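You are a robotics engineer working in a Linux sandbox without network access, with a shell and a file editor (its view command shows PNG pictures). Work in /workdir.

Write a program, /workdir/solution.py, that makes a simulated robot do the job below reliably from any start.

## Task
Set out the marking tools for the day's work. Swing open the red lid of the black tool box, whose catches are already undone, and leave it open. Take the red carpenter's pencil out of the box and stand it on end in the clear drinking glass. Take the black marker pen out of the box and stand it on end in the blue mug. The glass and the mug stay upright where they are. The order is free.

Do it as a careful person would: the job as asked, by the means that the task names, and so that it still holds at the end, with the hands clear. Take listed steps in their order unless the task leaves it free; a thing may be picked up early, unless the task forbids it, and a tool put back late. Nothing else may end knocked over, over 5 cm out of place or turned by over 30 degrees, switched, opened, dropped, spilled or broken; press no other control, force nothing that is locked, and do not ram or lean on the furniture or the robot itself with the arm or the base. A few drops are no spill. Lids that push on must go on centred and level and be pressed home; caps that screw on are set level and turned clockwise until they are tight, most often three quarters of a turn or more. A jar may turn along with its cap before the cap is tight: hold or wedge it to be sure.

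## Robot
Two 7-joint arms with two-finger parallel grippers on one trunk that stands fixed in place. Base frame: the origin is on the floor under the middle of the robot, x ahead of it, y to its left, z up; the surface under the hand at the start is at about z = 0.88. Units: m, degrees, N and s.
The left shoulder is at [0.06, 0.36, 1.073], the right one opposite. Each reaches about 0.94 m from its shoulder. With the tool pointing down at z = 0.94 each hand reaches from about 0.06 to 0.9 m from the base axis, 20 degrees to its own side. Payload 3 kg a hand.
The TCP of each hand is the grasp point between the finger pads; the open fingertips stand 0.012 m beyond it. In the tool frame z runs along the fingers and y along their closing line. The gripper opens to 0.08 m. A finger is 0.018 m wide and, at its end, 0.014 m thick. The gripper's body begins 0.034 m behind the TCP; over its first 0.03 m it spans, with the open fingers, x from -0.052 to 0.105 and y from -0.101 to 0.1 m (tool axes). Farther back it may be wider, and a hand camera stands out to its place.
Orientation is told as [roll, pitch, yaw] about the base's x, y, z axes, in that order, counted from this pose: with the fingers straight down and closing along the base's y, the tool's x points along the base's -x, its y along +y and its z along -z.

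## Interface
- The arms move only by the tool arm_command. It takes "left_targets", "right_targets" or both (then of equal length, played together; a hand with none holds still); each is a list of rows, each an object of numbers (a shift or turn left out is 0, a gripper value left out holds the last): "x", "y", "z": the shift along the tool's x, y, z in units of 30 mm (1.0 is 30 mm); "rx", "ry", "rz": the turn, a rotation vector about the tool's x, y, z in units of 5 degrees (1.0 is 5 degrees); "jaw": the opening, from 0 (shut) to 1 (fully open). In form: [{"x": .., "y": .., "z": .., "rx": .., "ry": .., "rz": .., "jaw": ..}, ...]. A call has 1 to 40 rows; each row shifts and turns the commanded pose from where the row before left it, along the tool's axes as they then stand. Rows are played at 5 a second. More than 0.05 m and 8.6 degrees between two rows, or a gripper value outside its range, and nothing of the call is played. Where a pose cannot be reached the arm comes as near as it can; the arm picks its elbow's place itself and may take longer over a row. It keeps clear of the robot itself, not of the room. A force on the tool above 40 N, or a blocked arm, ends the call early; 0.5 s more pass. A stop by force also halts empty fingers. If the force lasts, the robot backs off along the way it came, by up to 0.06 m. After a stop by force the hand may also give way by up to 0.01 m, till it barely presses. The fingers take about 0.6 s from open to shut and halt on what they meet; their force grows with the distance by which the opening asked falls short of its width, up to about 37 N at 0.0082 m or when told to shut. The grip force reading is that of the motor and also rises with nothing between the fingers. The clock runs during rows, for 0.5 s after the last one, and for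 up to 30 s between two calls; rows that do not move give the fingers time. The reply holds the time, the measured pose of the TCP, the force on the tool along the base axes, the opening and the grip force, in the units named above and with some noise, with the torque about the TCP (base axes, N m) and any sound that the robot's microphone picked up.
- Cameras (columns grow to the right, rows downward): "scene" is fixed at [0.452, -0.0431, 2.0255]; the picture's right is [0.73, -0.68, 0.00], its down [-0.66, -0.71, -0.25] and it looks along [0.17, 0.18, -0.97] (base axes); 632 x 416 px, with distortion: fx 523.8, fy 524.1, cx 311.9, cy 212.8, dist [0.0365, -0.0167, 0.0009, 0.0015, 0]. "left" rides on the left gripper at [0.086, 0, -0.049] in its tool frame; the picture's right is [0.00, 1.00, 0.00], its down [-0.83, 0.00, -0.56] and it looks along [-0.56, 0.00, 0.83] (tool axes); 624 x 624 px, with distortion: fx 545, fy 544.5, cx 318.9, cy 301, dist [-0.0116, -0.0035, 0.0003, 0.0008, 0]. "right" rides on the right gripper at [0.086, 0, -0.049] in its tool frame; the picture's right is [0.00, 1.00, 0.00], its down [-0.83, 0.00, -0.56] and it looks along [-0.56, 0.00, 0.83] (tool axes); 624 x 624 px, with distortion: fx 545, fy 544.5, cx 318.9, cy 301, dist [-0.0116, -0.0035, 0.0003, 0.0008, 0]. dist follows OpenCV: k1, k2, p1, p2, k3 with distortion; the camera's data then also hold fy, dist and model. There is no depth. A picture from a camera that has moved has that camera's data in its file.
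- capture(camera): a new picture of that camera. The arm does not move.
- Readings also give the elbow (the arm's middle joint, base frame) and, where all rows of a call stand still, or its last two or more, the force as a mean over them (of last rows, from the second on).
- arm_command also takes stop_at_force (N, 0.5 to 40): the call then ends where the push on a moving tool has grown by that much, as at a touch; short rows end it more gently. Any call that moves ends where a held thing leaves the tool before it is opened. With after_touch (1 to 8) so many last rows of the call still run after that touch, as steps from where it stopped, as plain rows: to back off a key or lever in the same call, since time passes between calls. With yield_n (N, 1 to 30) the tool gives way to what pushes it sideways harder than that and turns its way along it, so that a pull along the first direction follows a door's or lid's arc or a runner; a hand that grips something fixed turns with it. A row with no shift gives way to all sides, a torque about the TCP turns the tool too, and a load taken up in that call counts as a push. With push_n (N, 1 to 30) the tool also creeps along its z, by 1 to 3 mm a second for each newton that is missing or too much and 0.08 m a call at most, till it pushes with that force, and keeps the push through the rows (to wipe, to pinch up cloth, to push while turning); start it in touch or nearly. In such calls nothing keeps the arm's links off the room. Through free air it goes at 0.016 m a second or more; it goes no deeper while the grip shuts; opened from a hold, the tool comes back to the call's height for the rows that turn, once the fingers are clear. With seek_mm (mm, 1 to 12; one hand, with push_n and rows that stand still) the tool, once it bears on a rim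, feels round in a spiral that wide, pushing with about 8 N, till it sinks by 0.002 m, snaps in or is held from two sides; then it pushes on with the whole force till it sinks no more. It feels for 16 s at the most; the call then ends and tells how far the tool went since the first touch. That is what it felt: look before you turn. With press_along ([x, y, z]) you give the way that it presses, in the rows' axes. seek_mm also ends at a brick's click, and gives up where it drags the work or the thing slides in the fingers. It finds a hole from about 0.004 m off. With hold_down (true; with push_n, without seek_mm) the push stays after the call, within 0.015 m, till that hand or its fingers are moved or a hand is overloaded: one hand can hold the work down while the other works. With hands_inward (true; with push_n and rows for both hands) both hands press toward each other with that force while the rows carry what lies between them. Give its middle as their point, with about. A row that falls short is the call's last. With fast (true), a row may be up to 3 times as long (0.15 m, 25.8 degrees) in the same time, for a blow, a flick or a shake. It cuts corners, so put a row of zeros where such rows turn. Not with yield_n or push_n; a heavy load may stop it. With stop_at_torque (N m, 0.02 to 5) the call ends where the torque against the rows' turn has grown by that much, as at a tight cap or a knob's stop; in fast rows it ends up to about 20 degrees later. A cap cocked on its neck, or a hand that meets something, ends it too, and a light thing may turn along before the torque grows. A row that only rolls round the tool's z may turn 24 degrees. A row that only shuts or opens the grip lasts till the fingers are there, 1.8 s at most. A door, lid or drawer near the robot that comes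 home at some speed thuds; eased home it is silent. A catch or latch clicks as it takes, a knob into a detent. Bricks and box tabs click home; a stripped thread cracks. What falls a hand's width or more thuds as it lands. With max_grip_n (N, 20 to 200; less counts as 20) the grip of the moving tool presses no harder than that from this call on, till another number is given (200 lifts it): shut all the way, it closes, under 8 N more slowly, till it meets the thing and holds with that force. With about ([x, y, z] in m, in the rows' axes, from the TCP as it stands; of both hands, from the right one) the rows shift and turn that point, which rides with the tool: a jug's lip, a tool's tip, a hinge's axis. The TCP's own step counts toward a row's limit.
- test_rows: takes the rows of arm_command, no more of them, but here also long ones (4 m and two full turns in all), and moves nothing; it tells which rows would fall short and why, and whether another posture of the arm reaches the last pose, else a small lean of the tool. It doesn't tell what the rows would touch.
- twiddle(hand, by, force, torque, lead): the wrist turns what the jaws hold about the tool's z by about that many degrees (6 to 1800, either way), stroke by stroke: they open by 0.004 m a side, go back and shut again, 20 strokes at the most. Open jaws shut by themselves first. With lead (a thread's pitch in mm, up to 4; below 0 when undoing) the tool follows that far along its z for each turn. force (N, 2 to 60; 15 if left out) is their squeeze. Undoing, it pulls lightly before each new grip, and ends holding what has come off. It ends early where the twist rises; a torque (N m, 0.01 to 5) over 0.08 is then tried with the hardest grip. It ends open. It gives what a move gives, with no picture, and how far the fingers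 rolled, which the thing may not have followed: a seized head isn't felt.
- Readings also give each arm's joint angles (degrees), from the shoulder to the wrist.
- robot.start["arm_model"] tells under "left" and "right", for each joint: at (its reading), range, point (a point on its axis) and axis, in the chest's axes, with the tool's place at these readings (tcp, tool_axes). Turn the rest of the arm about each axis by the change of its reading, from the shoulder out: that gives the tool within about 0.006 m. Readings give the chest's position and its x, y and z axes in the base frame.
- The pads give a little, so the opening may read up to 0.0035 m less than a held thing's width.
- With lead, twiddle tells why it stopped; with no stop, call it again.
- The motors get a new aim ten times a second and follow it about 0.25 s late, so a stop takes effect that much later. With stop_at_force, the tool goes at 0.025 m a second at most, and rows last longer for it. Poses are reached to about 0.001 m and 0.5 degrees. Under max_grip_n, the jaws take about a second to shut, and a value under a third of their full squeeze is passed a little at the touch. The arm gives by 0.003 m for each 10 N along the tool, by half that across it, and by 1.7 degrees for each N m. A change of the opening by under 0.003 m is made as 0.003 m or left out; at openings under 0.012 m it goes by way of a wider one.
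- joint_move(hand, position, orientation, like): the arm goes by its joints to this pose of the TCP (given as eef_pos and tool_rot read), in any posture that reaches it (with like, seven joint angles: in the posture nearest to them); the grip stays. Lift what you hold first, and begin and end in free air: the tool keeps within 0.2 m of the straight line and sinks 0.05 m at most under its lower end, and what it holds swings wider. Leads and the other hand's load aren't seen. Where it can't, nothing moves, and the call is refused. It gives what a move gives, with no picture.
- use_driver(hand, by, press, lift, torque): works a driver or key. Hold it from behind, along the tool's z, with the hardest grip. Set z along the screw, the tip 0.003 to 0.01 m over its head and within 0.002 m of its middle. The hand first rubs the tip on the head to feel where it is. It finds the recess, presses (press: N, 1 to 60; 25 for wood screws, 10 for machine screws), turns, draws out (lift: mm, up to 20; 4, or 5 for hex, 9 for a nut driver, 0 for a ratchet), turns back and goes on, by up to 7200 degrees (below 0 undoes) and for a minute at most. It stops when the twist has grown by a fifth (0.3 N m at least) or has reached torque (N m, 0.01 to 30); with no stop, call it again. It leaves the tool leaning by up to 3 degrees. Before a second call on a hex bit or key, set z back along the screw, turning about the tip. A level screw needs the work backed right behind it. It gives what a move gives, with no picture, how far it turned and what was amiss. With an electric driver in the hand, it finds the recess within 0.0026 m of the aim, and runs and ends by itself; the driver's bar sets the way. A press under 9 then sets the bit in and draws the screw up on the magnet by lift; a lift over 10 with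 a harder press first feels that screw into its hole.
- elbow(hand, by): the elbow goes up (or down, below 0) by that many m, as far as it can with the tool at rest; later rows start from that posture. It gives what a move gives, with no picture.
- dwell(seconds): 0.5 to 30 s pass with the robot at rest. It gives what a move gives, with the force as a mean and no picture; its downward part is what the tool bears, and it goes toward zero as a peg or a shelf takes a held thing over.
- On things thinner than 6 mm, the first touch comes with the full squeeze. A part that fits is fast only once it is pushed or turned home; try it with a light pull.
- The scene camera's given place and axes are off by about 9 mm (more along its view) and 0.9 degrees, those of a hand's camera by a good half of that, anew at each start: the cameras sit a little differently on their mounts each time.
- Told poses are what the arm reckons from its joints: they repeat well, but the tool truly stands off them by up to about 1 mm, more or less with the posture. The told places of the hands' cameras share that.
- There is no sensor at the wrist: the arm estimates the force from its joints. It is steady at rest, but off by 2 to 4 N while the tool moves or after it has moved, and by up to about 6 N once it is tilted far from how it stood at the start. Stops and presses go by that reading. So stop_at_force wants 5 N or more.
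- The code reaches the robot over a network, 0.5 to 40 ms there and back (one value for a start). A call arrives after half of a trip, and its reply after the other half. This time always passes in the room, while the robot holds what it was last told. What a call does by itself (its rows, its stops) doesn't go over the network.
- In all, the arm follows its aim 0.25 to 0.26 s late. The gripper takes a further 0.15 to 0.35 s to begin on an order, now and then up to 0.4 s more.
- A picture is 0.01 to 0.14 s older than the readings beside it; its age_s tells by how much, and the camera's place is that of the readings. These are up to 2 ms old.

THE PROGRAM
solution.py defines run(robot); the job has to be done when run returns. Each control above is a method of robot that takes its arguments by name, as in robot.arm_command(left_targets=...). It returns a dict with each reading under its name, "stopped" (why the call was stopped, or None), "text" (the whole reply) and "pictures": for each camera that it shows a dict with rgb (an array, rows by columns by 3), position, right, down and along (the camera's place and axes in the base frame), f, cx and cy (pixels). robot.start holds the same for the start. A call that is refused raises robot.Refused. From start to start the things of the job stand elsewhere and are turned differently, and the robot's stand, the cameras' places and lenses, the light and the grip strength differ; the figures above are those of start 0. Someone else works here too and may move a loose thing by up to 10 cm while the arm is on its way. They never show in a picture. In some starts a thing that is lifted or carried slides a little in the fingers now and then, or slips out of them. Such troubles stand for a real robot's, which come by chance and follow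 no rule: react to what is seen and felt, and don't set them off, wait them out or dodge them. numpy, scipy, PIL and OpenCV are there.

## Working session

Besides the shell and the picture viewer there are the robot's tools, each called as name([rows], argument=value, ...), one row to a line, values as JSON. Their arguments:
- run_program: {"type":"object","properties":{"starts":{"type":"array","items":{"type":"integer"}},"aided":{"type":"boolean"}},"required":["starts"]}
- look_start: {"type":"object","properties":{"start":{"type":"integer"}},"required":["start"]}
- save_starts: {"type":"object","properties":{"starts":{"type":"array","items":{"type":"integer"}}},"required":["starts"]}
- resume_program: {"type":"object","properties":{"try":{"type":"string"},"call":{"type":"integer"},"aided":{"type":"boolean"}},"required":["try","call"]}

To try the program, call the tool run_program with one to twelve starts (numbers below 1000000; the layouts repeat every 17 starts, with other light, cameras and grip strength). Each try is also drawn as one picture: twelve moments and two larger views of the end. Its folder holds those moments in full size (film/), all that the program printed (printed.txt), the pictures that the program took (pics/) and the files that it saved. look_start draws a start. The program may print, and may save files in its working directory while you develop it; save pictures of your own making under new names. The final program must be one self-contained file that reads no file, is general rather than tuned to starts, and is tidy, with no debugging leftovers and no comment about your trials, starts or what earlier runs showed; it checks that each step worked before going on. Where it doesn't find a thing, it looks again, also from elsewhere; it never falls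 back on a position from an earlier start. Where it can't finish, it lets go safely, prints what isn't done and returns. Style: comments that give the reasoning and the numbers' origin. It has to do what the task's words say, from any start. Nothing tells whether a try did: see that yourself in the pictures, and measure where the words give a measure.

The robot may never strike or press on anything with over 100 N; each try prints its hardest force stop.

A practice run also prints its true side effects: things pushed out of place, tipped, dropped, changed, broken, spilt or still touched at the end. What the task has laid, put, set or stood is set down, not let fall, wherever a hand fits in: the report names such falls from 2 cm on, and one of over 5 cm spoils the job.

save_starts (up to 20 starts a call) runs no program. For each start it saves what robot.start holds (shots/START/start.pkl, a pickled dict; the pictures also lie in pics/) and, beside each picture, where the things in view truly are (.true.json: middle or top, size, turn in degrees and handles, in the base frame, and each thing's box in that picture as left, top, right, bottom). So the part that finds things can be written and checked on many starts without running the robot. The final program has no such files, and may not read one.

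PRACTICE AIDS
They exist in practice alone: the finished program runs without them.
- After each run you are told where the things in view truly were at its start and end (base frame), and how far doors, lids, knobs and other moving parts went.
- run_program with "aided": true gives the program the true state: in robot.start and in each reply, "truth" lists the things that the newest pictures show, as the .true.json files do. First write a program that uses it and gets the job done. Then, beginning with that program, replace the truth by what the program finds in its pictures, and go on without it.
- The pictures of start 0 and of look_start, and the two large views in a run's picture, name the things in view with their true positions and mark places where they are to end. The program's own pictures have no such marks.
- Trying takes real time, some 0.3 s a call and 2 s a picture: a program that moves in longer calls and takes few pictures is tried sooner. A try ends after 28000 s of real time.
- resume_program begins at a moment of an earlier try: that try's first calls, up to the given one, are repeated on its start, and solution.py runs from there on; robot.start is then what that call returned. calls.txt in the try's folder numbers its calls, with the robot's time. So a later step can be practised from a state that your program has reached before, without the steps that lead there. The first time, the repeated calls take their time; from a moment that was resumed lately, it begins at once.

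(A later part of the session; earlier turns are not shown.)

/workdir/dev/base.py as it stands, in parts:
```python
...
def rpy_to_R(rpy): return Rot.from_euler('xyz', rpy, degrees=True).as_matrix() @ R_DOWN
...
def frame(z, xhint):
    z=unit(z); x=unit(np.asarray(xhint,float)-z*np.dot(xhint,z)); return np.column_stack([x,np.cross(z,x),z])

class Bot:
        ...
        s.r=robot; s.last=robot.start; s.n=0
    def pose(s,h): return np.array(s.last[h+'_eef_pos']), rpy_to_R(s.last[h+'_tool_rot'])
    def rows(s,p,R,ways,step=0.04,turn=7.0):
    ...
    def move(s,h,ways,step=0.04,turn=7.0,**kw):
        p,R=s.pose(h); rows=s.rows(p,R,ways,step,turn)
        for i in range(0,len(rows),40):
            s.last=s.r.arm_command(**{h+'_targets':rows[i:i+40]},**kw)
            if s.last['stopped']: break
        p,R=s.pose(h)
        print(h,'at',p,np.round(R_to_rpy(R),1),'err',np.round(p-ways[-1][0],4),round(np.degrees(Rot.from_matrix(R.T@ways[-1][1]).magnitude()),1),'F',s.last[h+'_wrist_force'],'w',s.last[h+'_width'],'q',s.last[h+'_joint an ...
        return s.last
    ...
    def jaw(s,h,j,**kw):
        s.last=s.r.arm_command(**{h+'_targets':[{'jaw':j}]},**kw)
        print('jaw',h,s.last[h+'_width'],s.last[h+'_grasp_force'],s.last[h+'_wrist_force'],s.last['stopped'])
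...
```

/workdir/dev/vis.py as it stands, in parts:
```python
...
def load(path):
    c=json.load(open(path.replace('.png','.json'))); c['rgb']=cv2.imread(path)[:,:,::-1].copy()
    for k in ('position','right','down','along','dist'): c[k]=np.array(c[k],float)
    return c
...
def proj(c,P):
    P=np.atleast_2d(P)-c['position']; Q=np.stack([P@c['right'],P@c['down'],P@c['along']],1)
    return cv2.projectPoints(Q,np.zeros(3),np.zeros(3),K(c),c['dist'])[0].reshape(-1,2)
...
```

View /workdir/view/a.png

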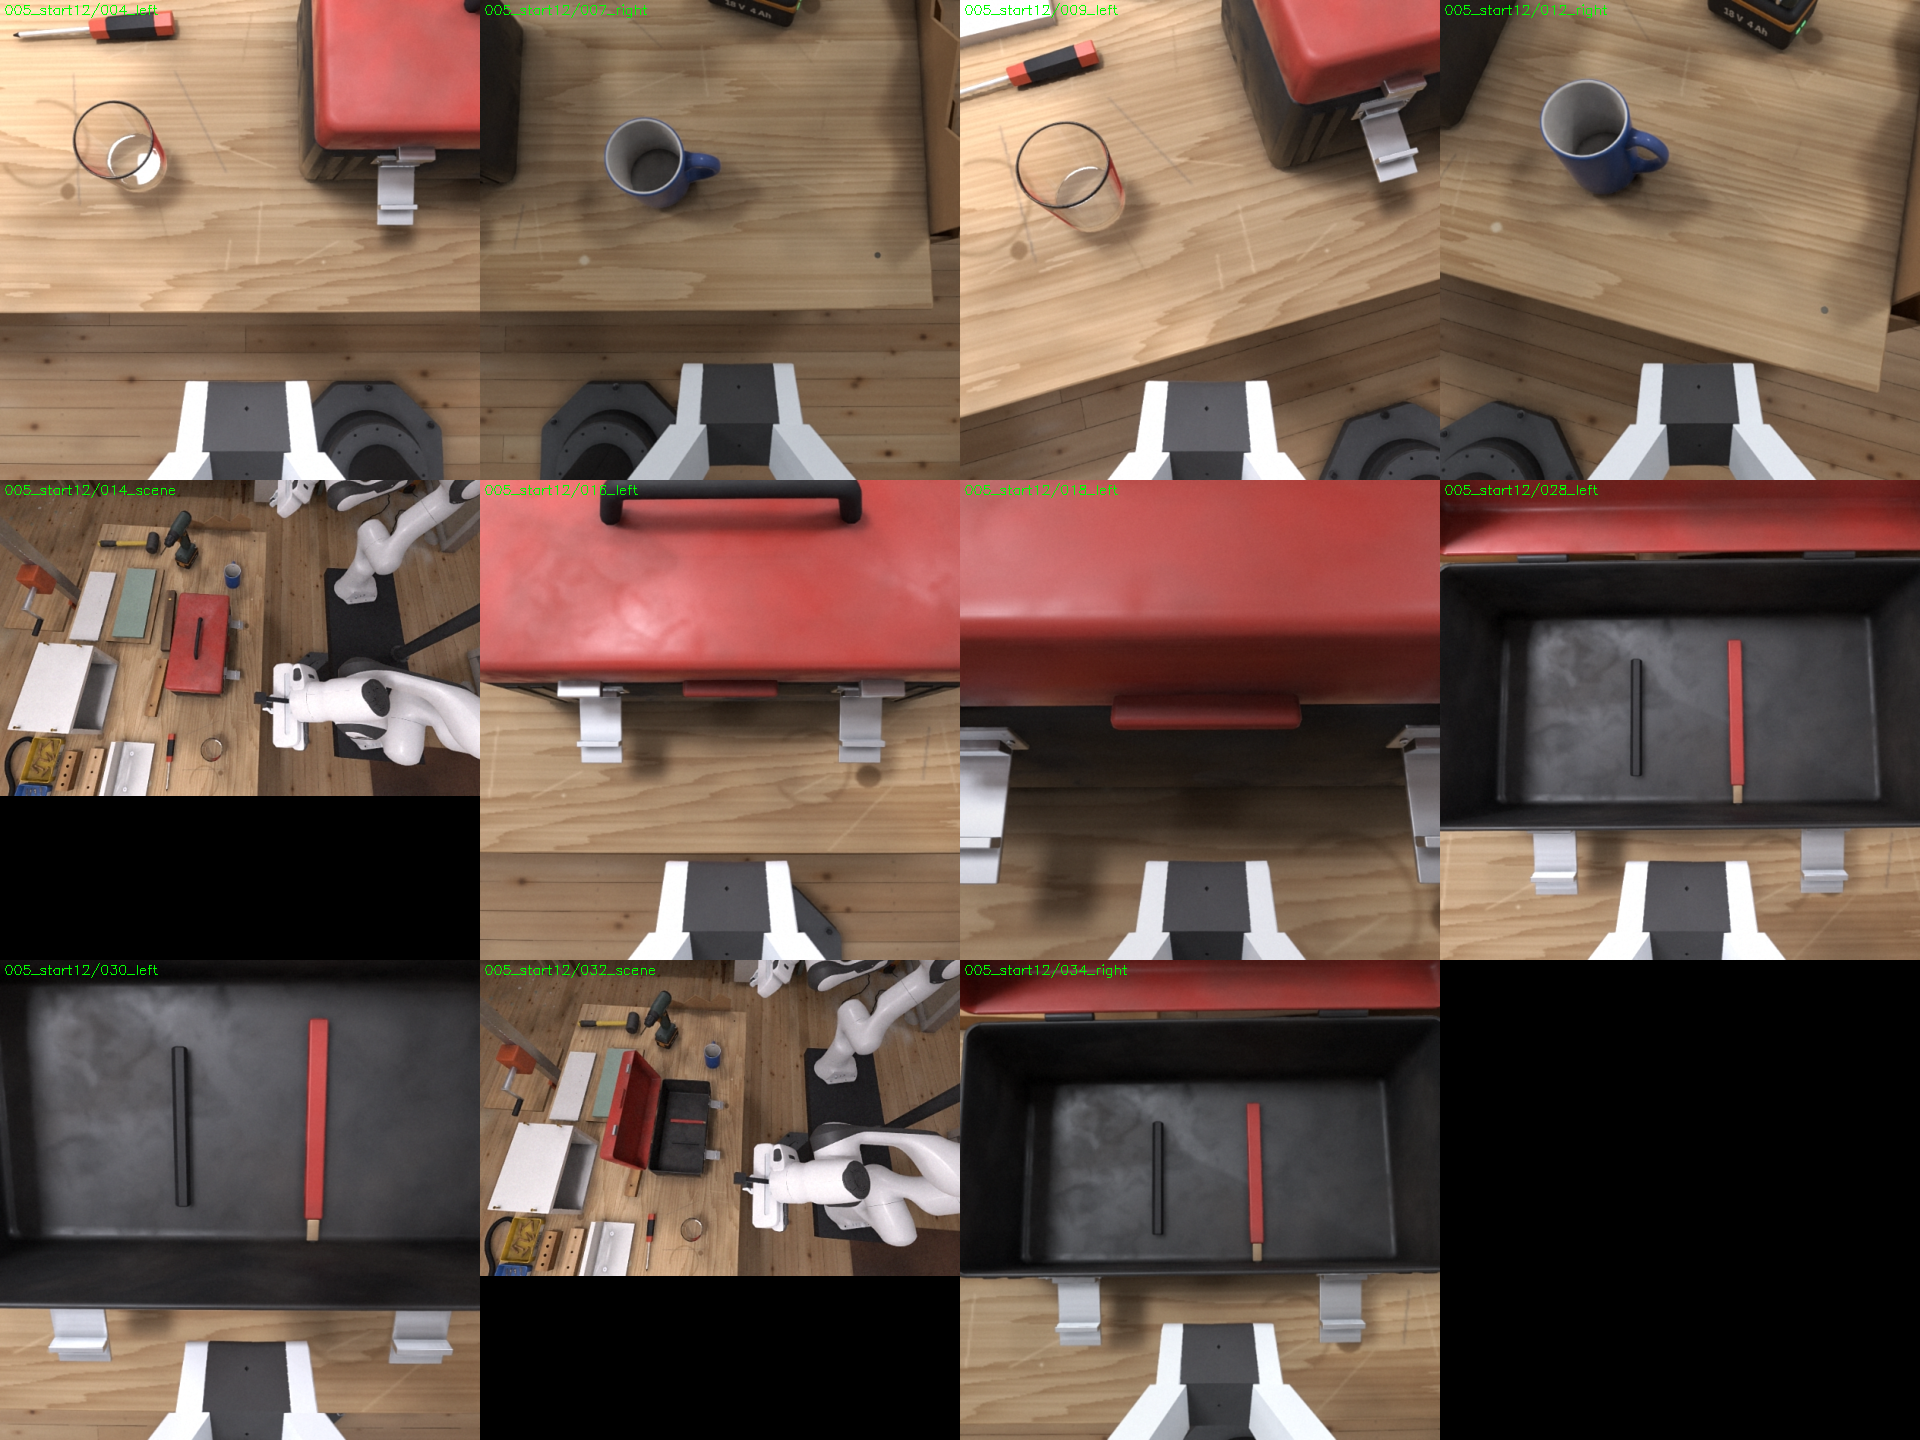

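```bash
cd /workdir/dev; (cat base.py; echo "_print=print
def print(*a,**k):
    if a and isinstance(a[0],dict): _print(a[0]['name'],a[0]['centre'],a[0]['yaw'])
"; cat e4.py) > ../solution.py
```

```text
(no output)
```

run_program(starts=[0,1,2,3,4,5,6,7], aided=true)

```text
start 0: the program ran to its end; ended at 43 s after 29 calls; force stops 0; side effects: none; picture: runs/006_start0/film.png
truly, at the start (base frame, m): tool box lid middle [0.727, 0.1, 1.044], turned to -0.0 degrees (shut 0.0, open 105.0); tumbler middle [0.6, 0.432, 0.926], turned 143.0 degrees; mug middle [0.639, -0.284, 0.927], turned 168.0 degrees; right tool box catch middle [0.602, -0.012, 0.96], turned to 100.0 degrees (shut 0.0, open 100.0)
truly, at the end (base frame, m): tool box lid middle [0.902, 0.1, 1.099], turned to 105.0 degrees (shut 0.0, open 105.0); carpenter pencil middle [0.725, 0.05, 0.888], turned -180.0 degrees; tumbler middle [0.6, 0.432, 0.926], turned 143.0 degrees; marker pen middle [0.72, 0.152, 0.89], turned -180.0 degrees; mug middle [0.639, -0.284, 0.927], turned 168.0 degrees; right tool box catch middle [0.602, -0.012, 0.96], turned to 100.0 degrees (shut 0.0, open 100.0); left tool box catch middle [0.602, 0.212, 0.96], turned to 100.0 degrees (shut 0.0, open 100.0); tool box middle [0.73, 0.1, 0.941], turned -90.0 degrees
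truly, parts that move: tool box lid turns from 0 (shut) to 105 (open) degrees: -0 at the start, -0 to 105 on the way, 105 at the end; right tool box catch turns from 0 (shut) to 100 (open) degrees: 100 at the start, 100 to 100 on the way, 100 at the end; left tool box catch turns from 0 (shut) to 100 (open) degrees: 100 at the start, 100 to 100 on the way, 100 at the end; bench drill direction switch slides from -4 (shut) to 4 (open) mm: 4 at the start, 4 to 4 on the way, 4 at the end; bench drill chuck turns from 0 (shut) to 360 (open) degrees: -0 at the start, -0 to -0 on the way, -0 at the end; bench drill trigger slides from 0 (shut) to 7 (open) mm: -0 at the start, -0 to -0 on the way, -0 at the end; dowel slides from 0 (shut) to 14 (open) mm: 0 at the start, 0 to 0 on the way, 0 at the end
carpenter pencil [0.725, 0.05, 0.888] -180.0
marker pen [0.72, 0.152, 0.89] -180.0
tool box [0.73, 0.1, 0.941] -90.0

start 1: the program ran to its end; ended at 42 s after 29 calls; force stops 0; side effects: none; picture: runs/006_start1/film.png
truly, at the start (base frame, m): tool box lid middle [0.727, 0.05, 1.044], turned to -0.0 degrees (shut 0.0, open 105.0); tumbler middle [0.691, 0.548, 0.926], turned 8.0 degrees; mug middle [0.684, -0.451, 0.927], turned 45.0 degrees
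truly, at the end (base frame, m): tool box lid middle [0.902, 0.05, 1.099], turned to 105.0 degrees (shut 0.0, open 105.0); carpenter pencil middle [0.724, 0.0, 0.888], turned -180.0 degrees; tumbler middle [0.691, 0.548, 0.926], turned 8.0 degrees; marker pen middle [0.719, 0.098, 0.89], turned -180.0 degrees; mug middle [0.684, -0.451, 0.927], turned 45.0 degrees; right tool box catch middle [0.602, -0.062, 0.96], turned to 100.0 degrees (shut 0.0, open 100.0); left tool box catch middle [0.602, 0.162, 0.96], turned to 100.0 degrees (shut 0.0, open 100.0); tool box middle [0.729, 0.05, 0.941], turned -90.0 degrees
truly, parts that move: tool box lid turns from 0 (shut) to 105 (open) degrees: -0 at the start, -0 to 105 on the way, 105 at the end; left tool box catch turns from 0 (shut) to 100 (open) degrees: 100 at the start, 100 to 100 on the way, 100 at the end; bench drill direction switch slides from -4 (shut) to 4 (open) mm: 4 at the start, 4 to 4 on the way, 4 at the end; bench drill chuck turns from 0 (shut) to 360 (open) degrees: -0 at the start, -0 to -0 on the way, -0 at the end; bench drill trigger slides from 0 (shut) to 7 (open) mm: -0 at the start, -0 to -0 on the way, -0 at the end; right tool box catch turns from 0 (shut) to 100 (open) degrees: 100 at the start, 100 to 100 on the way, 100 at the end
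carpenter pencil [0.724, 0.0, 0.888] -180.0
marker pen [0.719, 0.098, 0.89] -180.0
tool box [0.729, 0.05, 0.941] -90.0

start 2: the program ran to its end; ended at 42 s after 29 calls; force stops 0; side effects: none; picture: runs/006_start2/film.png
truly, at the start (base frame, m): tool box lid middle [0.727, 0.05, 1.044], turned to -0.0 degrees (shut 0.0, open 105.0); tumbler middle [0.567, 0.582, 0.926], turned 64.0 degrees; mug middle [0.692, -0.323, 0.927], turned 35.0 degrees; left tool box catch middle [0.602, 0.162, 0.96], turned to 100.0 degrees (shut 0.0, open 100.0)
truly, at the end (base frame, m): tool box lid middle [0.902, 0.05, 1.099], turned to 105.0 degrees (shut 0.0, open 105.0); carpenter pencil middle [0.725, 0.0, 0.888], turned -180.0 degrees; tumbler middle [0.567, 0.582, 0.926], turned 64.0 degrees; marker pen middle [0.72, 0.098, 0.89], turned -180.0 degrees; mug middle [0.692, -0.323, 0.927], turned 35.0 degrees; left tool box catch middle [0.602, 0.162, 0.96], turned to 100.0 degrees (shut 0.0, open 100.0); right tool box catch middle [0.602, -0.062, 0.96], turned to 100.0 degrees (shut 0.0, open 100.0); tool box middle [0.73, 0.05, 0.941], turned -90.0 degrees
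truly, parts that move: tool box lid turns from 0 (shut) to 105 (open) degrees: -0 at the start, -0 to 105 on the way, 105 at the end; left tool box catch turns from 0 (shut) to 100 (open) degrees: 100 at the start, 100 to 100 on the way, 100 at the end; bench drill chuck turns from 0 (shut) to 360 (open) degrees: -0 at the start, -0 to -0 on the way, -0 at the end; bench drill trigger slides from 0 (shut) to 7 (open) mm: -0 at the start, -0 to -0 on the way, -0 at the end; right tool box catch turns from 0 (shut) to 100 (open) degrees: 100 at the start, 100 to 100 on the way, 100 at the end
carpenter pencil [0.725, 0.0, 0.888] -180.0
marker pen [0.72, 0.098, 0.89] -180.0
tool box [0.73, 0.05, 0.941] -90.0

start 3: the program ran to its end; ended at 42 s after 29 calls; force stops 0; side effects: none; picture: runs/006_start3/film.png
truly, at the start (base frame, m): tool box lid middle [0.727, 0.0, 1.044], turned to -0.0 degrees (shut 0.0, open 105.0); tumbler middle [0.525, 0.164, 0.926], turned 143.0 degrees; mug middle [0.717, -0.475, 0.927], turned -44.0 degrees
truly, at the end (base frame, m): tool box lid middle [0.902, 0.0, 1.099], turned to 105.0 degrees (shut 0.0, open 105.0); carpenter pencil middle [0.724, -0.05, 0.888], turned -180.0 degrees; tumbler middle [0.525, 0.164, 0.926], turned 143.0 degrees; marker pen middle [0.719, 0.053, 0.89], turned -180.0 degrees; mug middle [0.717, -0.475, 0.927], turned -44.0 degrees; right tool box catch middle [0.602, -0.112, 0.96], turned to 100.0 degrees (shut 0.0, open 100.0); left tool box catch middle [0.602, 0.112, 0.96], turned to 100.0 degrees (shut 0.0, open 100.0); tool box middle [0.729, 0.0, 0.941], turned -90.0 degrees
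truly, parts that move: tool box lid turns from 0 (shut) to 105 (open) degrees: -0 at the start, -0 to 105 on the way, 105 at the end; left tool box catch turns from 0 (shut) to 100 (open) degrees: 100 at the start, 100 to 100 on the way, 100 at the end; right tool box catch turns from 0 (shut) to 100 (open) degrees: 100 at the start, 100 to 100 on the way, 100 at the end; bench drill chuck turns from 0 (shut) to 360 (open) degrees: -0 at the start, -0 to -0 on the way, -0 at the end; bench drill trigger slides from 0 (shut) to 7 (open) mm: -0 at the start, -0 to -0 on the way, -0 at the end; dowel slides from 0 (shut) to 14 (open) mm: 0 at the start, 0 to 0 on the way, 0 at the end
carpenter pencil [0.724, -0.05, 0.888] -180.0
marker pen [0.719, 0.053, 0.89] -180.0
tool box [0.729, 0.0, 0.941] -90.0

start 4: the program ran to its end; ended at 43 s after 29 calls; force stops 0; side effects: none; picture: runs/006_start4/film.png
truly, at the start (base frame, m): tool box lid middle [0.777, 0.05, 1.044], turned to -0.0 degrees (shut 0.0, open 105.0); tumbler middle [0.634, 0.505, 0.926], turned -56.0 degrees; mug middle [0.755, -0.366, 0.927], turned -97.0 degrees; left tool box catch middle [0.652, 0.162, 0.96], turned to 100.0 degrees (shut 0.0, open 100.0); right tool box catch middle [0.652, -0.062, 0.96], turned to 100.0 degrees (shut 0.0, open 100.0)
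truly, at the end (base frame, m): tool box lid middle [0.952, 0.05, 1.099], turned to 105.0 degrees (shut 0.0, open 105.0); carpenter pencil middle [0.774, 0.0, 0.888], turned -180.0 degrees; tumbler middle [0.634, 0.505, 0.926], turned -56.0 degrees; marker pen middle [0.769, 0.098, 0.89], turned -180.0 degrees; mug middle [0.755, -0.366, 0.927], turned -97.0 degrees; right tool box catch middle [0.652, -0.062, 0.96], turned to 100.0 degrees (shut 0.0, open 100.0); left tool box catch middle [0.652, 0.162, 0.96], turned to 100.0 degrees (shut 0.0, open 100.0); tool box middle [0.779, 0.05, 0.941], turned -90.0 degrees
truly, parts that move: tool box lid turns from 0 (shut) to 105 (open) degrees: -0 at the start, -0 to 105 on the way, 105 at the end; left tool box catch turns from 0 (shut) to 100 (open) degrees: 100 at the start, 100 to 100 on the way, 100 at the end; right tool box catch turns from 0 (shut) to 100 (open) degrees: 100 at the start, 100 to 100 on the way, 100 at the end; bench drill chuck turns from 0 (shut) to 360 (open) degrees: -0 at the start, -0 to -0 on the way, -0 at the end
carpenter pencil [0.774, 0.0, 0.888] -180.0
marker pen [0.769, 0.098, 0.89] -180.0
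tool box [0.779, 0.05, 0.941] -90.0

start 5: the program ran to its end; ended at 42 s after 29 calls; force stops 0; side effects: none; picture: runs/006_start5/film.png
truly, at the start (base frame, m): tool box lid middle [0.727, 0.05, 1.044], turned to -0.0 degrees (shut 0.0, open 105.0); tumbler middle [0.652, 0.339, 0.926], turned -65.0 degrees; mug middle [0.664, -0.31, 0.927], turned -21.0 degrees; right tool box catch middle [0.602, -0.062, 0.96], turned to 100.0 degrees (shut 0.0, open 100.0); left tool box catch middle [0.602, 0.162, 0.96], turned to 100.0 degrees (shut 0.0, open 100.0)
truly, at the end (base frame, m): tool box lid middle [0.902, 0.05, 1.099], turned to 105.0 degrees (shut 0.0, open 105.0); carpenter pencil middle [0.725, 0.0, 0.888], turned 180.0 degrees; tumbler middle [0.652, 0.339, 0.926], turned -65.0 degrees; marker pen middle [0.72, 0.102, 0.89], turned 180.0 degrees; mug middle [0.664, -0.31, 0.927], turned -21.0 degrees; right tool box catch middle [0.602, -0.062, 0.96], turned to 100.0 degrees (shut 0.0, open 100.0); left tool box catch middle [0.602, 0.162, 0.96], turned to 100.0 degrees (shut 0.0, open 100.0); tool box middle [0.73, 0.05, 0.941], turned -90.0 degrees
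truly, parts that move: tool box lid turns from 0 (shut) to 105 (open) degrees: -0 at the start, -0 to 105 on the way, 105 at the end; right tool box catch turns from 0 (shut) to 100 (open) degrees: 100 at the start, 100 to 100 on the way, 100 at the end; left tool box catch turns from 0 (shut) to 100 (open) degrees: 100 at the start, 100 to 100 on the way, 100 at the end; bench drill direction switch slides from -4 (shut) to 4 (open) mm: 4 at the start, 4 to 4 on the way, 4 at the end; bench drill chuck turns from 0 (shut) to 360 (open) degrees: -0 at the start, -0 to -0 on the way, -0 at the end; bench drill trigger slides from 0 (shut) to 7 (open) mm: -0 at the start, -0 to -0 on the way, -0 at the end
carpenter pencil [0.725, 0.0, 0.888] 180.0
marker pen [0.72, 0.102, 0.89] 180.0
tool box [0.73, 0.05, 0.941] -90.0

start 6: the program ran to its end; ended at 41 s after 29 calls; force stops 0; side effects: none; picture: runs/006_start6/film.png
truly, at the start (base frame, m): tool box lid middle [0.777, 0.05, 1.044], turned to -0.0 degrees (shut 0.0, open 105.0); tumbler middle [0.699, 0.401, 0.926], turned -130.0 degrees; mug middle [0.767, -0.4, 0.927], turned -62.0 degrees
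truly, at the end (base frame, m): tool box lid middle [0.952, 0.05, 1.099], turned to 105.0 degrees (shut 0.0, open 105.0); carpenter pencil middle [0.774, 0.0, 0.888], turned -180.0 degrees; tumbler middle [0.699, 0.401, 0.926], turned -130.0 degrees; marker pen middle [0.769, 0.098, 0.89], turned -180.0 degrees; mug middle [0.767, -0.4, 0.927], turned -62.0 degrees; right tool box catch middle [0.652, -0.062, 0.96], turned to 100.0 degrees (shut 0.0, open 100.0); left tool box catch middle [0.652, 0.162, 0.96], turned to 100.0 degrees (shut 0.0, open 100.0); tool box middle [0.779, 0.05, 0.941], turned -90.0 degrees
truly, parts that move: tool box lid turns from 0 (shut) to 105 (open) degrees: -0 at the start, -0 to 105 on the way, 105 at the end; left tool box catch turns from 0 (shut) to 100 (open) degrees: 100 at the start, 100 to 100 on the way, 100 at the end; right tool box catch turns from 0 (shut) to 100 (open) degrees: 100 at the start, 100 to 100 on the way, 100 at the end; bench drill chuck turns from 0 (shut) to 360 (open) degrees: -0 at the start, -0 to -0 on the way, -0 at the end
carpenter pencil [0.774, 0.0, 0.888] -180.0
marker pen [0.769, 0.098, 0.89] -180.0
tool box [0.779, 0.05, 0.941] -90.0

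start 7: the program ran to its end; ended at 45 s after 29 calls; force stops 0; side effects: none; picture: runs/006_start7/film.png
truly, at the start (base frame, m): tool box lid middle [0.727, 0.05, 1.044], turned to -0.0 degrees (shut 0.0, open 105.0); tumbler middle [0.711, 0.462, 0.926], turned 135.0 degrees; mug middle [0.726, -0.474, 0.927], turned 28.0 degrees
truly, at the end (base frame, m): tool box lid middle [0.902, 0.05, 1.099], turned to 105.0 degrees (shut 0.0, open 105.0); carpenter pencil middle [0.724, 0.0, 0.888], turned -180.0 degrees; tumbler middle [0.711, 0.462, 0.926], turned 135.0 degrees; marker pen middle [0.719, 0.102, 0.89], turned -180.0 degrees; mug middle [0.726, -0.474, 0.927], turned 28.0 degrees; left tool box catch middle [0.602, 0.162, 0.96], turned to 100.0 degrees (shut 0.0, open 100.0); right tool box catch middle [0.602, -0.062, 0.96], turned to 100.0 degrees (shut 0.0, open 100.0); tool box middle [0.729, 0.05, 0.941], turned -90.0 degrees
truly, parts that move: tool box lid turns from 0 (shut) to 105 (open) degrees: -0 at the start, -0 to 105 on the way, 105 at the end; left tool box catch turns from 0 (shut) to 100 (open) degrees: 100 at the start, 100 to 100 on the way, 100 at the end; bench drill chuck turns from 0 (shut) to 360 (open) degrees: -0 at the start, -0 to -0 on the way, -0 at the end; bench drill trigger slides from 0 (shut) to 7 (open) mm: -0 at the start, -0 to -0 on the way, -0 at the end; right tool box catch turns from 0 (shut) to 100 (open) degrees: 100 at the start, 100 to 100 on the way, 100 at the end
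carpenter pencil [0.724, 0.0, 0.888] -180.0
marker pen [0.719, 0.102, 0.89] -180.0
tool box [0.729, 0.05, 0.941] -90.0
```

```bash
cd /workdir/dev; cat > data.py <<'EOF'
import pickle,glob,re
def surveys():
    out={}
    for f in sorted(glob.glob('/workdir/runs/00[56]_start*/survey.pkl')):
        out[int(re.search(r'start(\d+)',f).group(1))]=pickle.load(open(f,'rb'))
    return dict(sorted(out.items()))
EOF
python3 -c "
from data import *; import cv2,numpy as np
S=surveys(); ims=[]
for k,s in S.items():
    for e in s['log'][:2]:
        im=e['pic']['rgb'][424:,150:490,::-1].copy(); cv2.putText(im,f'{k} {e[\"cam\"]}',(4,14),0,0.5,(0,255,0),1); ims.append(im)
cv2.imwrite('../view/a.png',np.vstack([np.hstack(ims[i:i+5]) for i in range(0,20,5)]))
"
```

```text
(no output)
```

View /workdir/view/a.png

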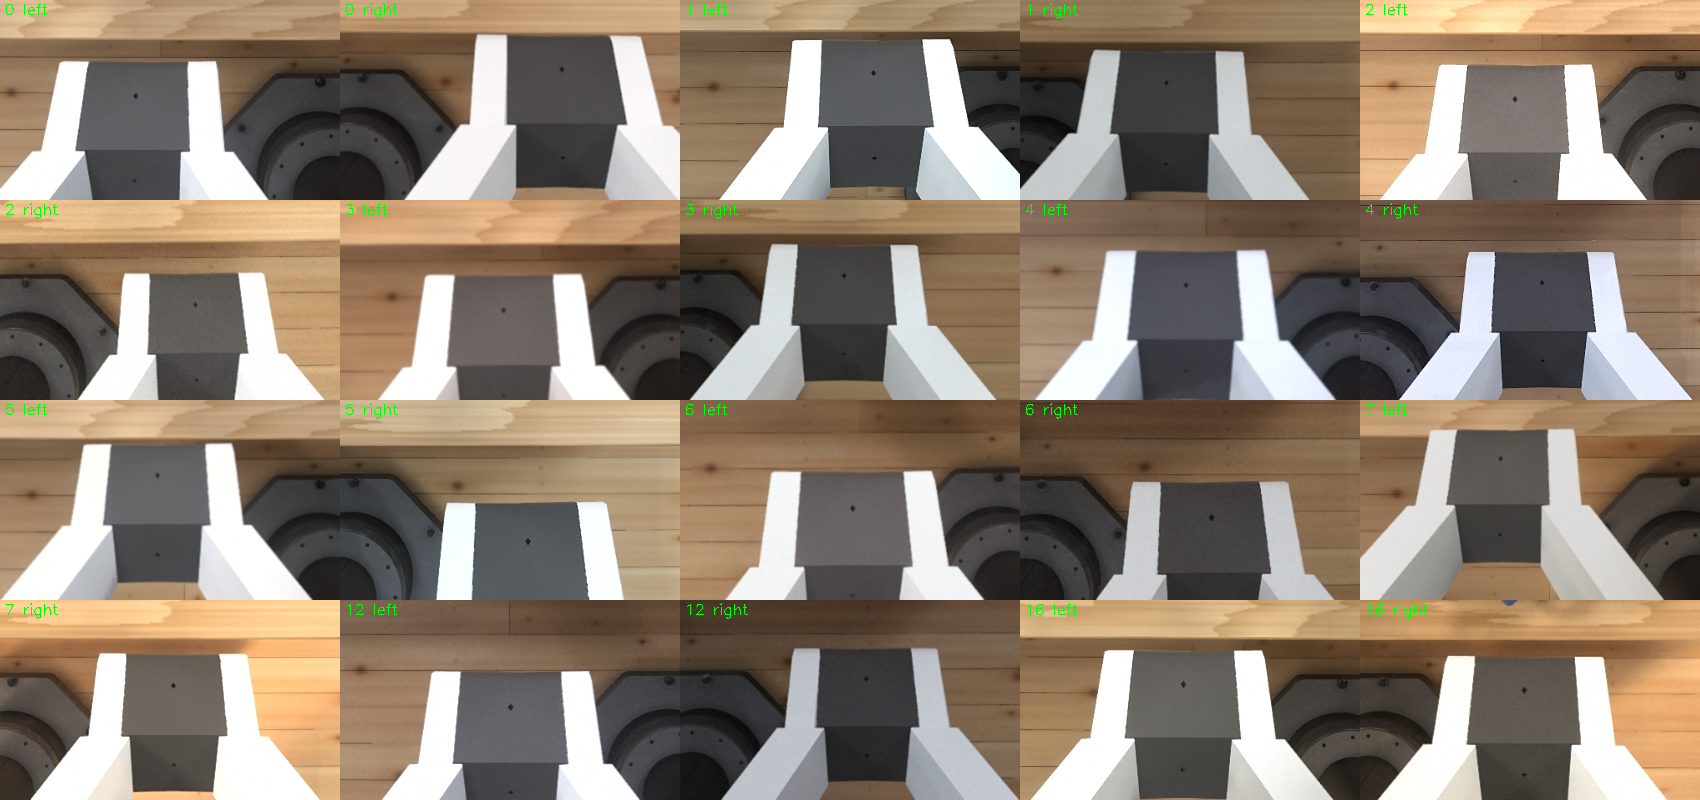

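```bash
cd /workdir/dev; cat > devcal.py <<'EOF'
from data import *; from vis import *; import pickle
from scipy.optimize import least_squares
from scipy.spatial.transform import Rotation as Rot
np.set_printoptions(precision=2,suppress=True,linewidth=200)
def corr(c,x):
    # x: shift (m) and rotation (rad) in the camera's own axes
    A=np.column_stack([c['right'],c['down'],c['along']]); B=A@Rot.from_rotvec(x[3:]).as_matrix()
    d=dict(c); d['position']=c['position']+A@x[:3]; d['right'],d['down'],d['along']=B.T; return d
X0,Y0,RES=0.44,-0.75,0.001
def ortho(c,z=0.88):
    xs,ys=np.meshgrid(np.arange(460)*RES+X0,np.arange(1500)*RES+Y0,indexing='ij')
    uv=proj(c,np.stack([xs.ravel(),ys.ravel(),np.full(xs.size,z)],1)).astype(np.float32).reshape(*xs.shape,2)
    g=cv2.cvtColor(c['rgb'],cv2.COLOR_RGB2GRAY).astype(np.float32)
    ok=(uv[...,0]>3)&(uv[...,0]<620)&(uv[...,1]>3)&(uv[...,1]<440)
    o=np.log(cv2.remap(g,uv[...,0],uv[...,1],cv2.INTER_LINEAR)+10)
    return cv2.GaussianBlur(o,(0,0),1)-cv2.GaussianBlur(o,(0,0),6),ok
def matches(a,b,oa,ob,box):
    out=[];r=24;s=18
    ok=cv2.erode((oa[1]&ob[1]).astype(np.uint8),np.ones((2*r+9,2*r+9)))
    for i in range(r+s,460-r-s,12):
        for j in range(r+s,1500-r-s,12):
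            x,y=X0+i*RES,Y0+j*RES
            if not ok[i,j] or x<box[0]-0.22 or x>box[0]+0.08 or (abs(y-box[1])<0.25 and x>box[0]-0.19): continue
            t=oa[0][i-r:i+r,j-r:j+r]; m=cv2.matchTemplate(ob[0][i-r-s:i+r+s,j-r-s:j+r+s],t,cv2.TM_CCOEFF_NORMED)
            p,q=np.unravel_index(m.argmax(),m.shape)
            if m[p,q]<0.75 or min(p,q)<1 or max(p,q)>=2*s: continue
            dp=(m[p-1,q]-m[p+1,q])/2/(m[p-1,q]+m[p+1,q]-2*m[p,q]); dq=(m[p,q-1]-m[p,q+1])/2/(m[p,q-1]+m[p,q+1]-2*m[p,q])
            out.append(np.r_[proj(a,[x,y,0.88])[0],proj(b,[x+(p+dp-s)*RES,y+(q+dq-s)*RES,0.88])[0]])
    return np.array(out)
if __name__=='__main__':
    res={}
    for k,s in surveys().items():
        box=[t for e in s['log'] for t in e['truth'] if t['name']=='tool box'][0]['centre']
        for h in('left','right'):
            V=[s['start']['pictures'][h]]+[e['pic'] for e in s['log'] if e['cam']==h and e['tag'] in('side','side2','front')]
            O=[ortho(v) for v in V]; M=[(i,j,matches(V[i],V[j],O[i],O[j],box)) for i in range(len(V)) for j in range(i)]
            M=[m for m in M if len(m[2])]
            def f(x):
                W=[corr(v,x) for v in V]
                return np.r_[np.concatenate([(onz(W[i],m[:,:2],.88)-onz(W[j],m[:,2:],.88))[:,:2].ravel() for i,j,m in M])*1000,x[:3]*10,x[3:]*10]
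            r=least_squares(f,np.zeros(6),loss='cauchy',f_scale=0.5,x_scale=0.005)
            print(k,h,[len(m[2]) for m in M],r.x[:3]*1000,np.degrees(r.x[3:]),np.median(np.abs(r.fun)).round(2)); res[k,h]=r.x
    pickle.dump(res,open('devcal.pkl','wb'))
EOF
python3 devcal.py
```

```text
0 left [343, 251, 291] [ 5.64  0.07 -2.18] [-0.03 -0.11 -0.06] 0.12
0 right [19, 165, 577] [-9.26  6.54  4.63] [ 0.06 -0.15  0.36] 0.14
1 left [554, 404, 432] [-3.95  3.89  0.53] [-0.24  0.33 -0.26] 0.12
1 right [467, 423, 562] [ 4.87 -1.76 -9.19] [ 0.33 -0.07 -0.86] 0.22
2 left [534, 458, 496] [  4.31  -7.48 -15.84] [-1.3   0.02  0.01] 0.49
2 right [376, 325, 545] [ 0.61 -1.57 -8.61] [ 0.09 -0.54  1.56] 0.34
3 left [522, 491, 608, 15] [-0.65 -0.56 -0.59] [0.39 0.48 0.05] 0.13
3 right [543, 451, 461] [-0.78 -0.6  -3.65] [-0.24  0.43 -0.4 ] 0.17
4 left [523, 464, 495, 17, 10, 5] [2.88 0.95 0.21] [-0.17 -0.43  0.04] 0.21
4 right [413, 409, 633] [ -9.5   -8.79 -14.83] [-0.03  1.41 -2.42] 0.58
5 left [236, 222, 406] [ -1.66   3.81 -10.3 ] [ 0.17  0.65 -1.04] 0.27
5 right [280, 241, 540] [-4.36 -8.44  1.5 ] [-0.23  0.69 -0.39] 0.15
6 left [309, 268, 457, 29, 10, 5] [ 1.83 -3.08  2.28] [-0.65  0.33  0.01] 0.25
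6 right [556, 529, 645] [-3.96 -5.28 -6.91] [-0.02  0.33 -0.56] 0.21
7 left [403, 361, 378, 18] [  4.91   2.5  -10.67] [ 0.06 -0.18  0.22] 0.15
7 right [558, 507, 550] [-3.65 -1.32 -2.82] [ 0.03  0.74 -0.59] 0.14
12 left [446, 476, 358, 15, 13, 8] [-0.7  -4.31  0.72] [-0.55 -0.26  0.12] 0.54
12 right [402, 353, 676] [-3.18  1.34  2.27] [-0.12 -0.55  1.01] 0.22
16 left [385, 356, 583] [-2.04  3.2  -1.43] [ 0.22  0.47 -1.01] 0.16
16 right [283, 251, 416] [2.56 4.48 2.25] [ 0.43 -0.61  1.05] 0.19
```

```bash
cd /workdir/dev; cat > t2.py <<'EOF'
from devcal import *; from base import *
C=pickle.load(open('devcal.pkl','rb')); ims=[]
for k,s in surveys().items():
    for e in s['log'][:2]:
        h=e['cam']; p=np.array(e['state'][h+'_eef_pos']); R=rpy_to_R(e['state'][h+'_tool_rot'])
        c=corr(e['pic'],C[k,h])
        if k==0: print(R.T@(e['pic']['position']-p), R.T@e['pic']['along'],R.T@e['pic']['right'])
        zs,ys=np.meshgrid(0.02-np.arange(200)*0.0002,np.arange(-150,150)*0.0002,indexing='ij')
        P=np.stack([np.full(zs.size,0.009),ys.ravel(),zs.ravel()],1)@R.T+p
        uv=proj(c,P).astype(np.float32).reshape(200,300,2)
        im=cv2.remap(c['rgb'][:,:,::-1].copy(),uv[...,0],uv[...,1],cv2.INTER_LINEAR)
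        for y in(-70,0,70): cv2.line(im,(150+y,0),(150+y,199),(0,255,0))
        for z in(40,100): cv2.line(im,(0,z),(299,z),(0,255,0))
        cv2.putText(im,f'{k} {h}',(4,14),0,0.5,(0,255,0),1); ims.append(im)
cv2.imwrite('../view/a.png',np.vstack([np.hstack(ims[i:i+5]) for i in range(0,20,5)]))
EOF
python3 t2.py
```

```text
[ 0.09  0.   -0.05] [-0.56  0.    0.83] [0. 1. 0.]
[ 0.09 -0.   -0.05] [-0.56  0.    0.83] [0. 1. 0.]
```

View /workdir/view/a.png

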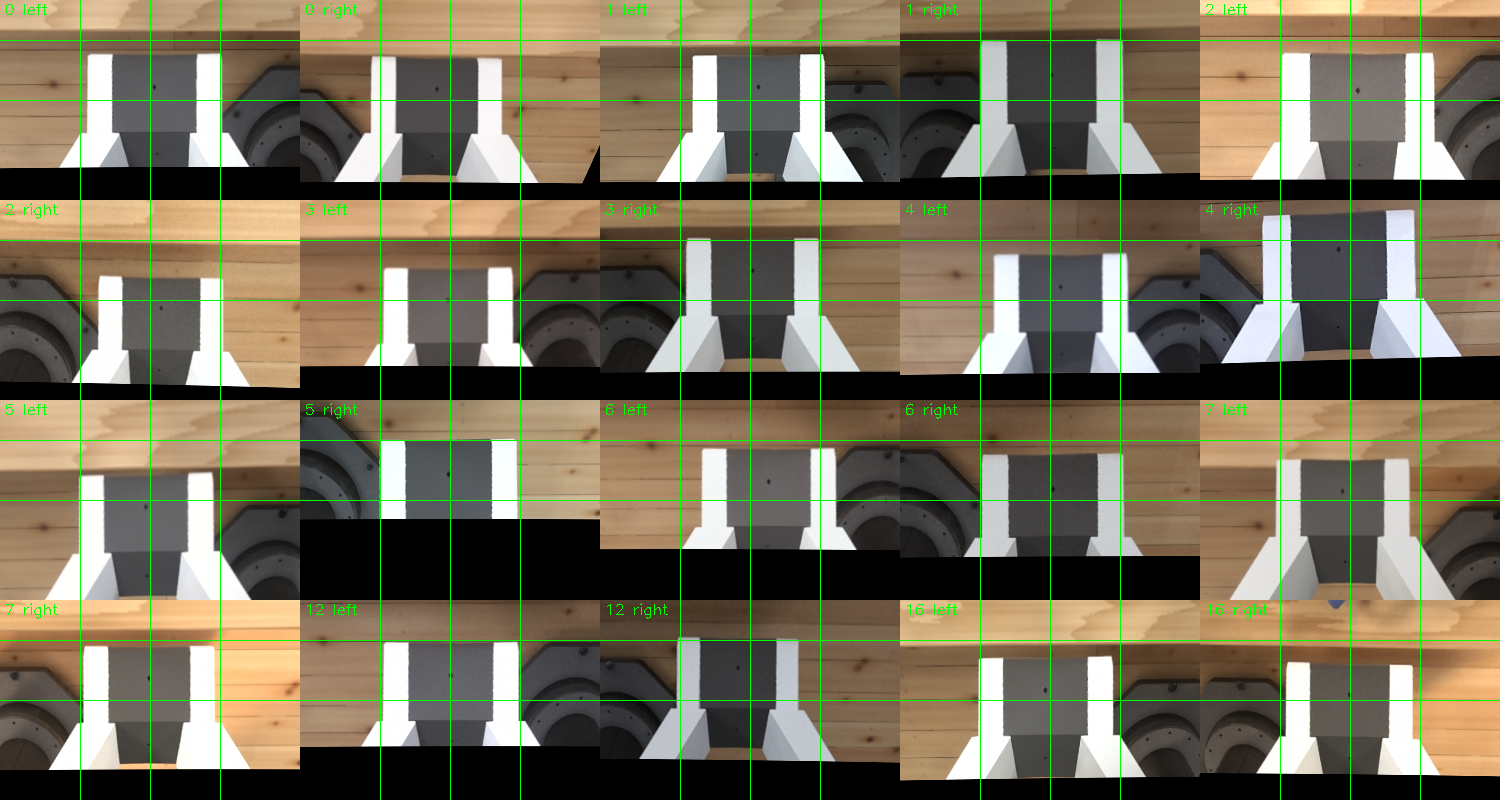

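```bash
cd /workdir/dev; cat > e5.py <<'EOF'
def run(robot):
    b=Bot(robot)
    def tool(pitch,yaw=0):
        a=np.radians(pitch);y=np.radians(yaw)
        return frame([np.cos(a)*np.cos(y),np.cos(a)*np.sin(y),-np.sin(a)],[np.sin(a)*np.cos(y),np.sin(a)*np.sin(y),np.cos(a)])
    known={}
    def T(n):
        for t in b.last['truth']: known[t['name']]=t
        return known.get(n)
    def snap(c):
        r=b.snap(c); b.last['truth']=r['truth']; T('')
    def show(n):
        t=T(n); print('   ',n,t['centre'],t['yaw'],t['tilt'])
    snap('scene')
    park={h:(np.array([0.53,s*0.36,1.28]),tool(50)) for h,s in(('left',1),('right',-1))}
    for name,cup,g,r,s,short,L in (('carpenter pencil','tumbler','right','left',-1,0.075,0.15),('marker pen','mug','left','right',1,0.06,0.12)):
        b.move(r,[park[r]])
        c=np.array(T(name)['centre']); box=np.array(T('tool box')['centre'])
        R=tool(80); p=np.array([box[0]-0.015,c[1],0.8985])
        b.jaw(g,0.5)
        b.move(g,[(p+[-0.04,0,0.22],tool(65)),(p+[0,0,0.13],R)])
        snap(g)
        b.move(g,[(p+[0,0,0.012],R)],step=0.015,stop_at_force=12)
        snap(g); snap('scene')
        b.move(g,[(p+[0,0,-0.006],R)],step=0.002,stop_at_force=7)
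        q,_=b.pose(g); q=q+[0,0,0.001]
        b.move(g,[(q,R)])
        b.jaw(g,0); show(name)
        # pen in the giver's frame
        d=R.T@[-1,0,0]; end=R.T@(c+[-short,0,0]-q)
        b.move(g,[(q+[0,0,0.14],R)],step=0.02); show(name); snap(g)
        G=frame([0,-s*0.707,-0.707],[0,s,0]); gp=np.array([box[0]-0.06,box[1]*0.5+s*0.02,1.13])
        b.move(g,[(gp+[0,0,0.02],R),(gp,G)]); show(name); snap(g)
        E=gp+G@end; D=G@d; Q=frame(-D,[1,0,0])
        b.jaw(r,0.4)
        b.move(r,[(E+D*0.12,Q),(E+D*0.05,Q)]); snap(r); snap('scene')
        ov=0.012 if name.startswith('carp') else 0.018
        b.move(r,[(E-D*ov,Q)],step=0.004,stop_at_force=8); snap(r); snap(g); show(name)
        b.jaw(r,0); b.jaw(g,0.45); show(name)
        b.move(g,[(gp-G[:,2]*0.06,G)],step=0.02); snap(r); snap(g); show(name)
        b.move(g,[park[g]])
        snap('scene')
        cc=np.array(T('tumbler')['centre']) if cup=='tumbler' else None
        if cc is None:
            m=T('mug'); a=np.radians(m['yaw']); cc=np.array(m['centre'])-0.019*np.array([np.cos(a),np.sin(a),0])
        az=np.degrees(np.arctan2(cc[1]+s*0.36,cc[0]-0.06))+s*15
        Q=tool(77,az); foot=np.array([cc[0],cc[1],0.895]); tcp=foot-Q[:,2]*(L-ov)
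        b.move(r,[(tcp+[0,0,0.13],Q)]); snap(r); show(name)
        b.move(r,[(tcp+[0,0,0.015],Q)],step=0.015); snap(r)
        b.move(r,[(tcp+[0,0,-0.015],Q)],step=0.002,stop_at_force=6); show(name)
        q,_=b.pose(r); b.move(r,[(q+[0,0,0.001],Q)])
        b.jaw(r,0.3); show(name); b.last=robot.dwell(seconds=1); show(name); snap(r)
        b.move(r,[(q-Q[:,2]*0.07,Q)],step=0.015); show(name); snap(r)
        b.move(r,[park[r]]); show(name)
EOF
cat base.py e5.py > ../solution.py; cat ../runs/005_start12/calls.txt | tail -5
```

```text
25 35.5 s capture
26 37.8 s arm_command
27 37.8 s capture
28 40.9 s arm_command
29 40.9 s capture
```

resume_program(try="005_start12", call=27, aided=true)

```text
start 12: the program crashed; ended at 39 s after 2 calls; force stops 0; side effects: none; picture: runs/007_start12/film.png
truly, at the start (base frame, m): tool box lid middle [0.777, 0.1, 1.044], turned to -0.0 degrees (shut 0.0, open 105.0); tumbler middle [0.698, 0.493, 0.926], turned 114.0 degrees; mug middle [0.681, -0.292, 0.927], turned -91.0 degrees; left tool box catch middle [0.652, 0.212, 0.96], turned to 100.0 degrees (shut 0.0, open 100.0)
truly, at the end (base frame, m): tool box lid middle [0.952, 0.1, 1.099], turned to 105.0 degrees (shut 0.0, open 105.0); carpenter pencil middle [0.774, 0.05, 0.888], turned 180.0 degrees; tumbler middle [0.698, 0.493, 0.926], turned 114.0 degrees; marker pen middle [0.769, 0.152, 0.89], turned 180.0 degrees; mug middle [0.681, -0.292, 0.927], turned -91.0 degrees; left tool box catch middle [0.652, 0.212, 0.96], turned to 100.0 degrees (shut 0.0, open 100.0)
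truly, parts that move: tool box lid turns from 0 (shut) to 105 (open) degrees: -0 at the start, -0 to 105 on the way, 105 at the end; left tool box catch turns from 0 (shut) to 100 (open) degrees: 100 at the start, 100 to 100 on the way, 100 at the end; right tool box catch turns from 0 (shut) to 100 (open) degrees: 100 at the start, 100 to 100 on the way, 100 at the end; first old screw head turns from 0 (shut) to 360 (open) degrees: 0 at the start, 0 to 0 on the way, 0 at the end; dowel slides from 0 (shut) to 14 (open) mm: 0 at the start, 0 to 0 on the way, 0 at the end; bench drill chuck turns from 0 (shut) to 360 (open) degrees: -0 at the start, -0 to -0 on the way, -0 at the end
left at [0.5299 0.3604 1.2798] [   0.    40.  -179.7] err [-0.0001  0.0004 -0.0002] 0.3 F [1.0, 0.2, -1.7] w 0.0 q [-16.1, -37.9, 13.1, 137.6, 14.9, 40.0, -190.5] stop None pics []
Traceback (most recent call last):
  File "solution.py", line 68, in run
    c=np.array(T(name)['centre']); box=np.array(T('tool box')['centre'])
                                                ~~~~~~~~~~~~~^^^^^^^^^^
TypeError: 'NoneType' object is not subscriptable
```

```bash
cd /workdir/dev; sed -i "s/box=np.array(T('tool box')\['centre'\])/box=np.array(T('tool box lid')['pivot'])-[0.106,0,0]/" e5.py; cat base.py e5.py > ../solution.py
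```

```text
(no output)
```

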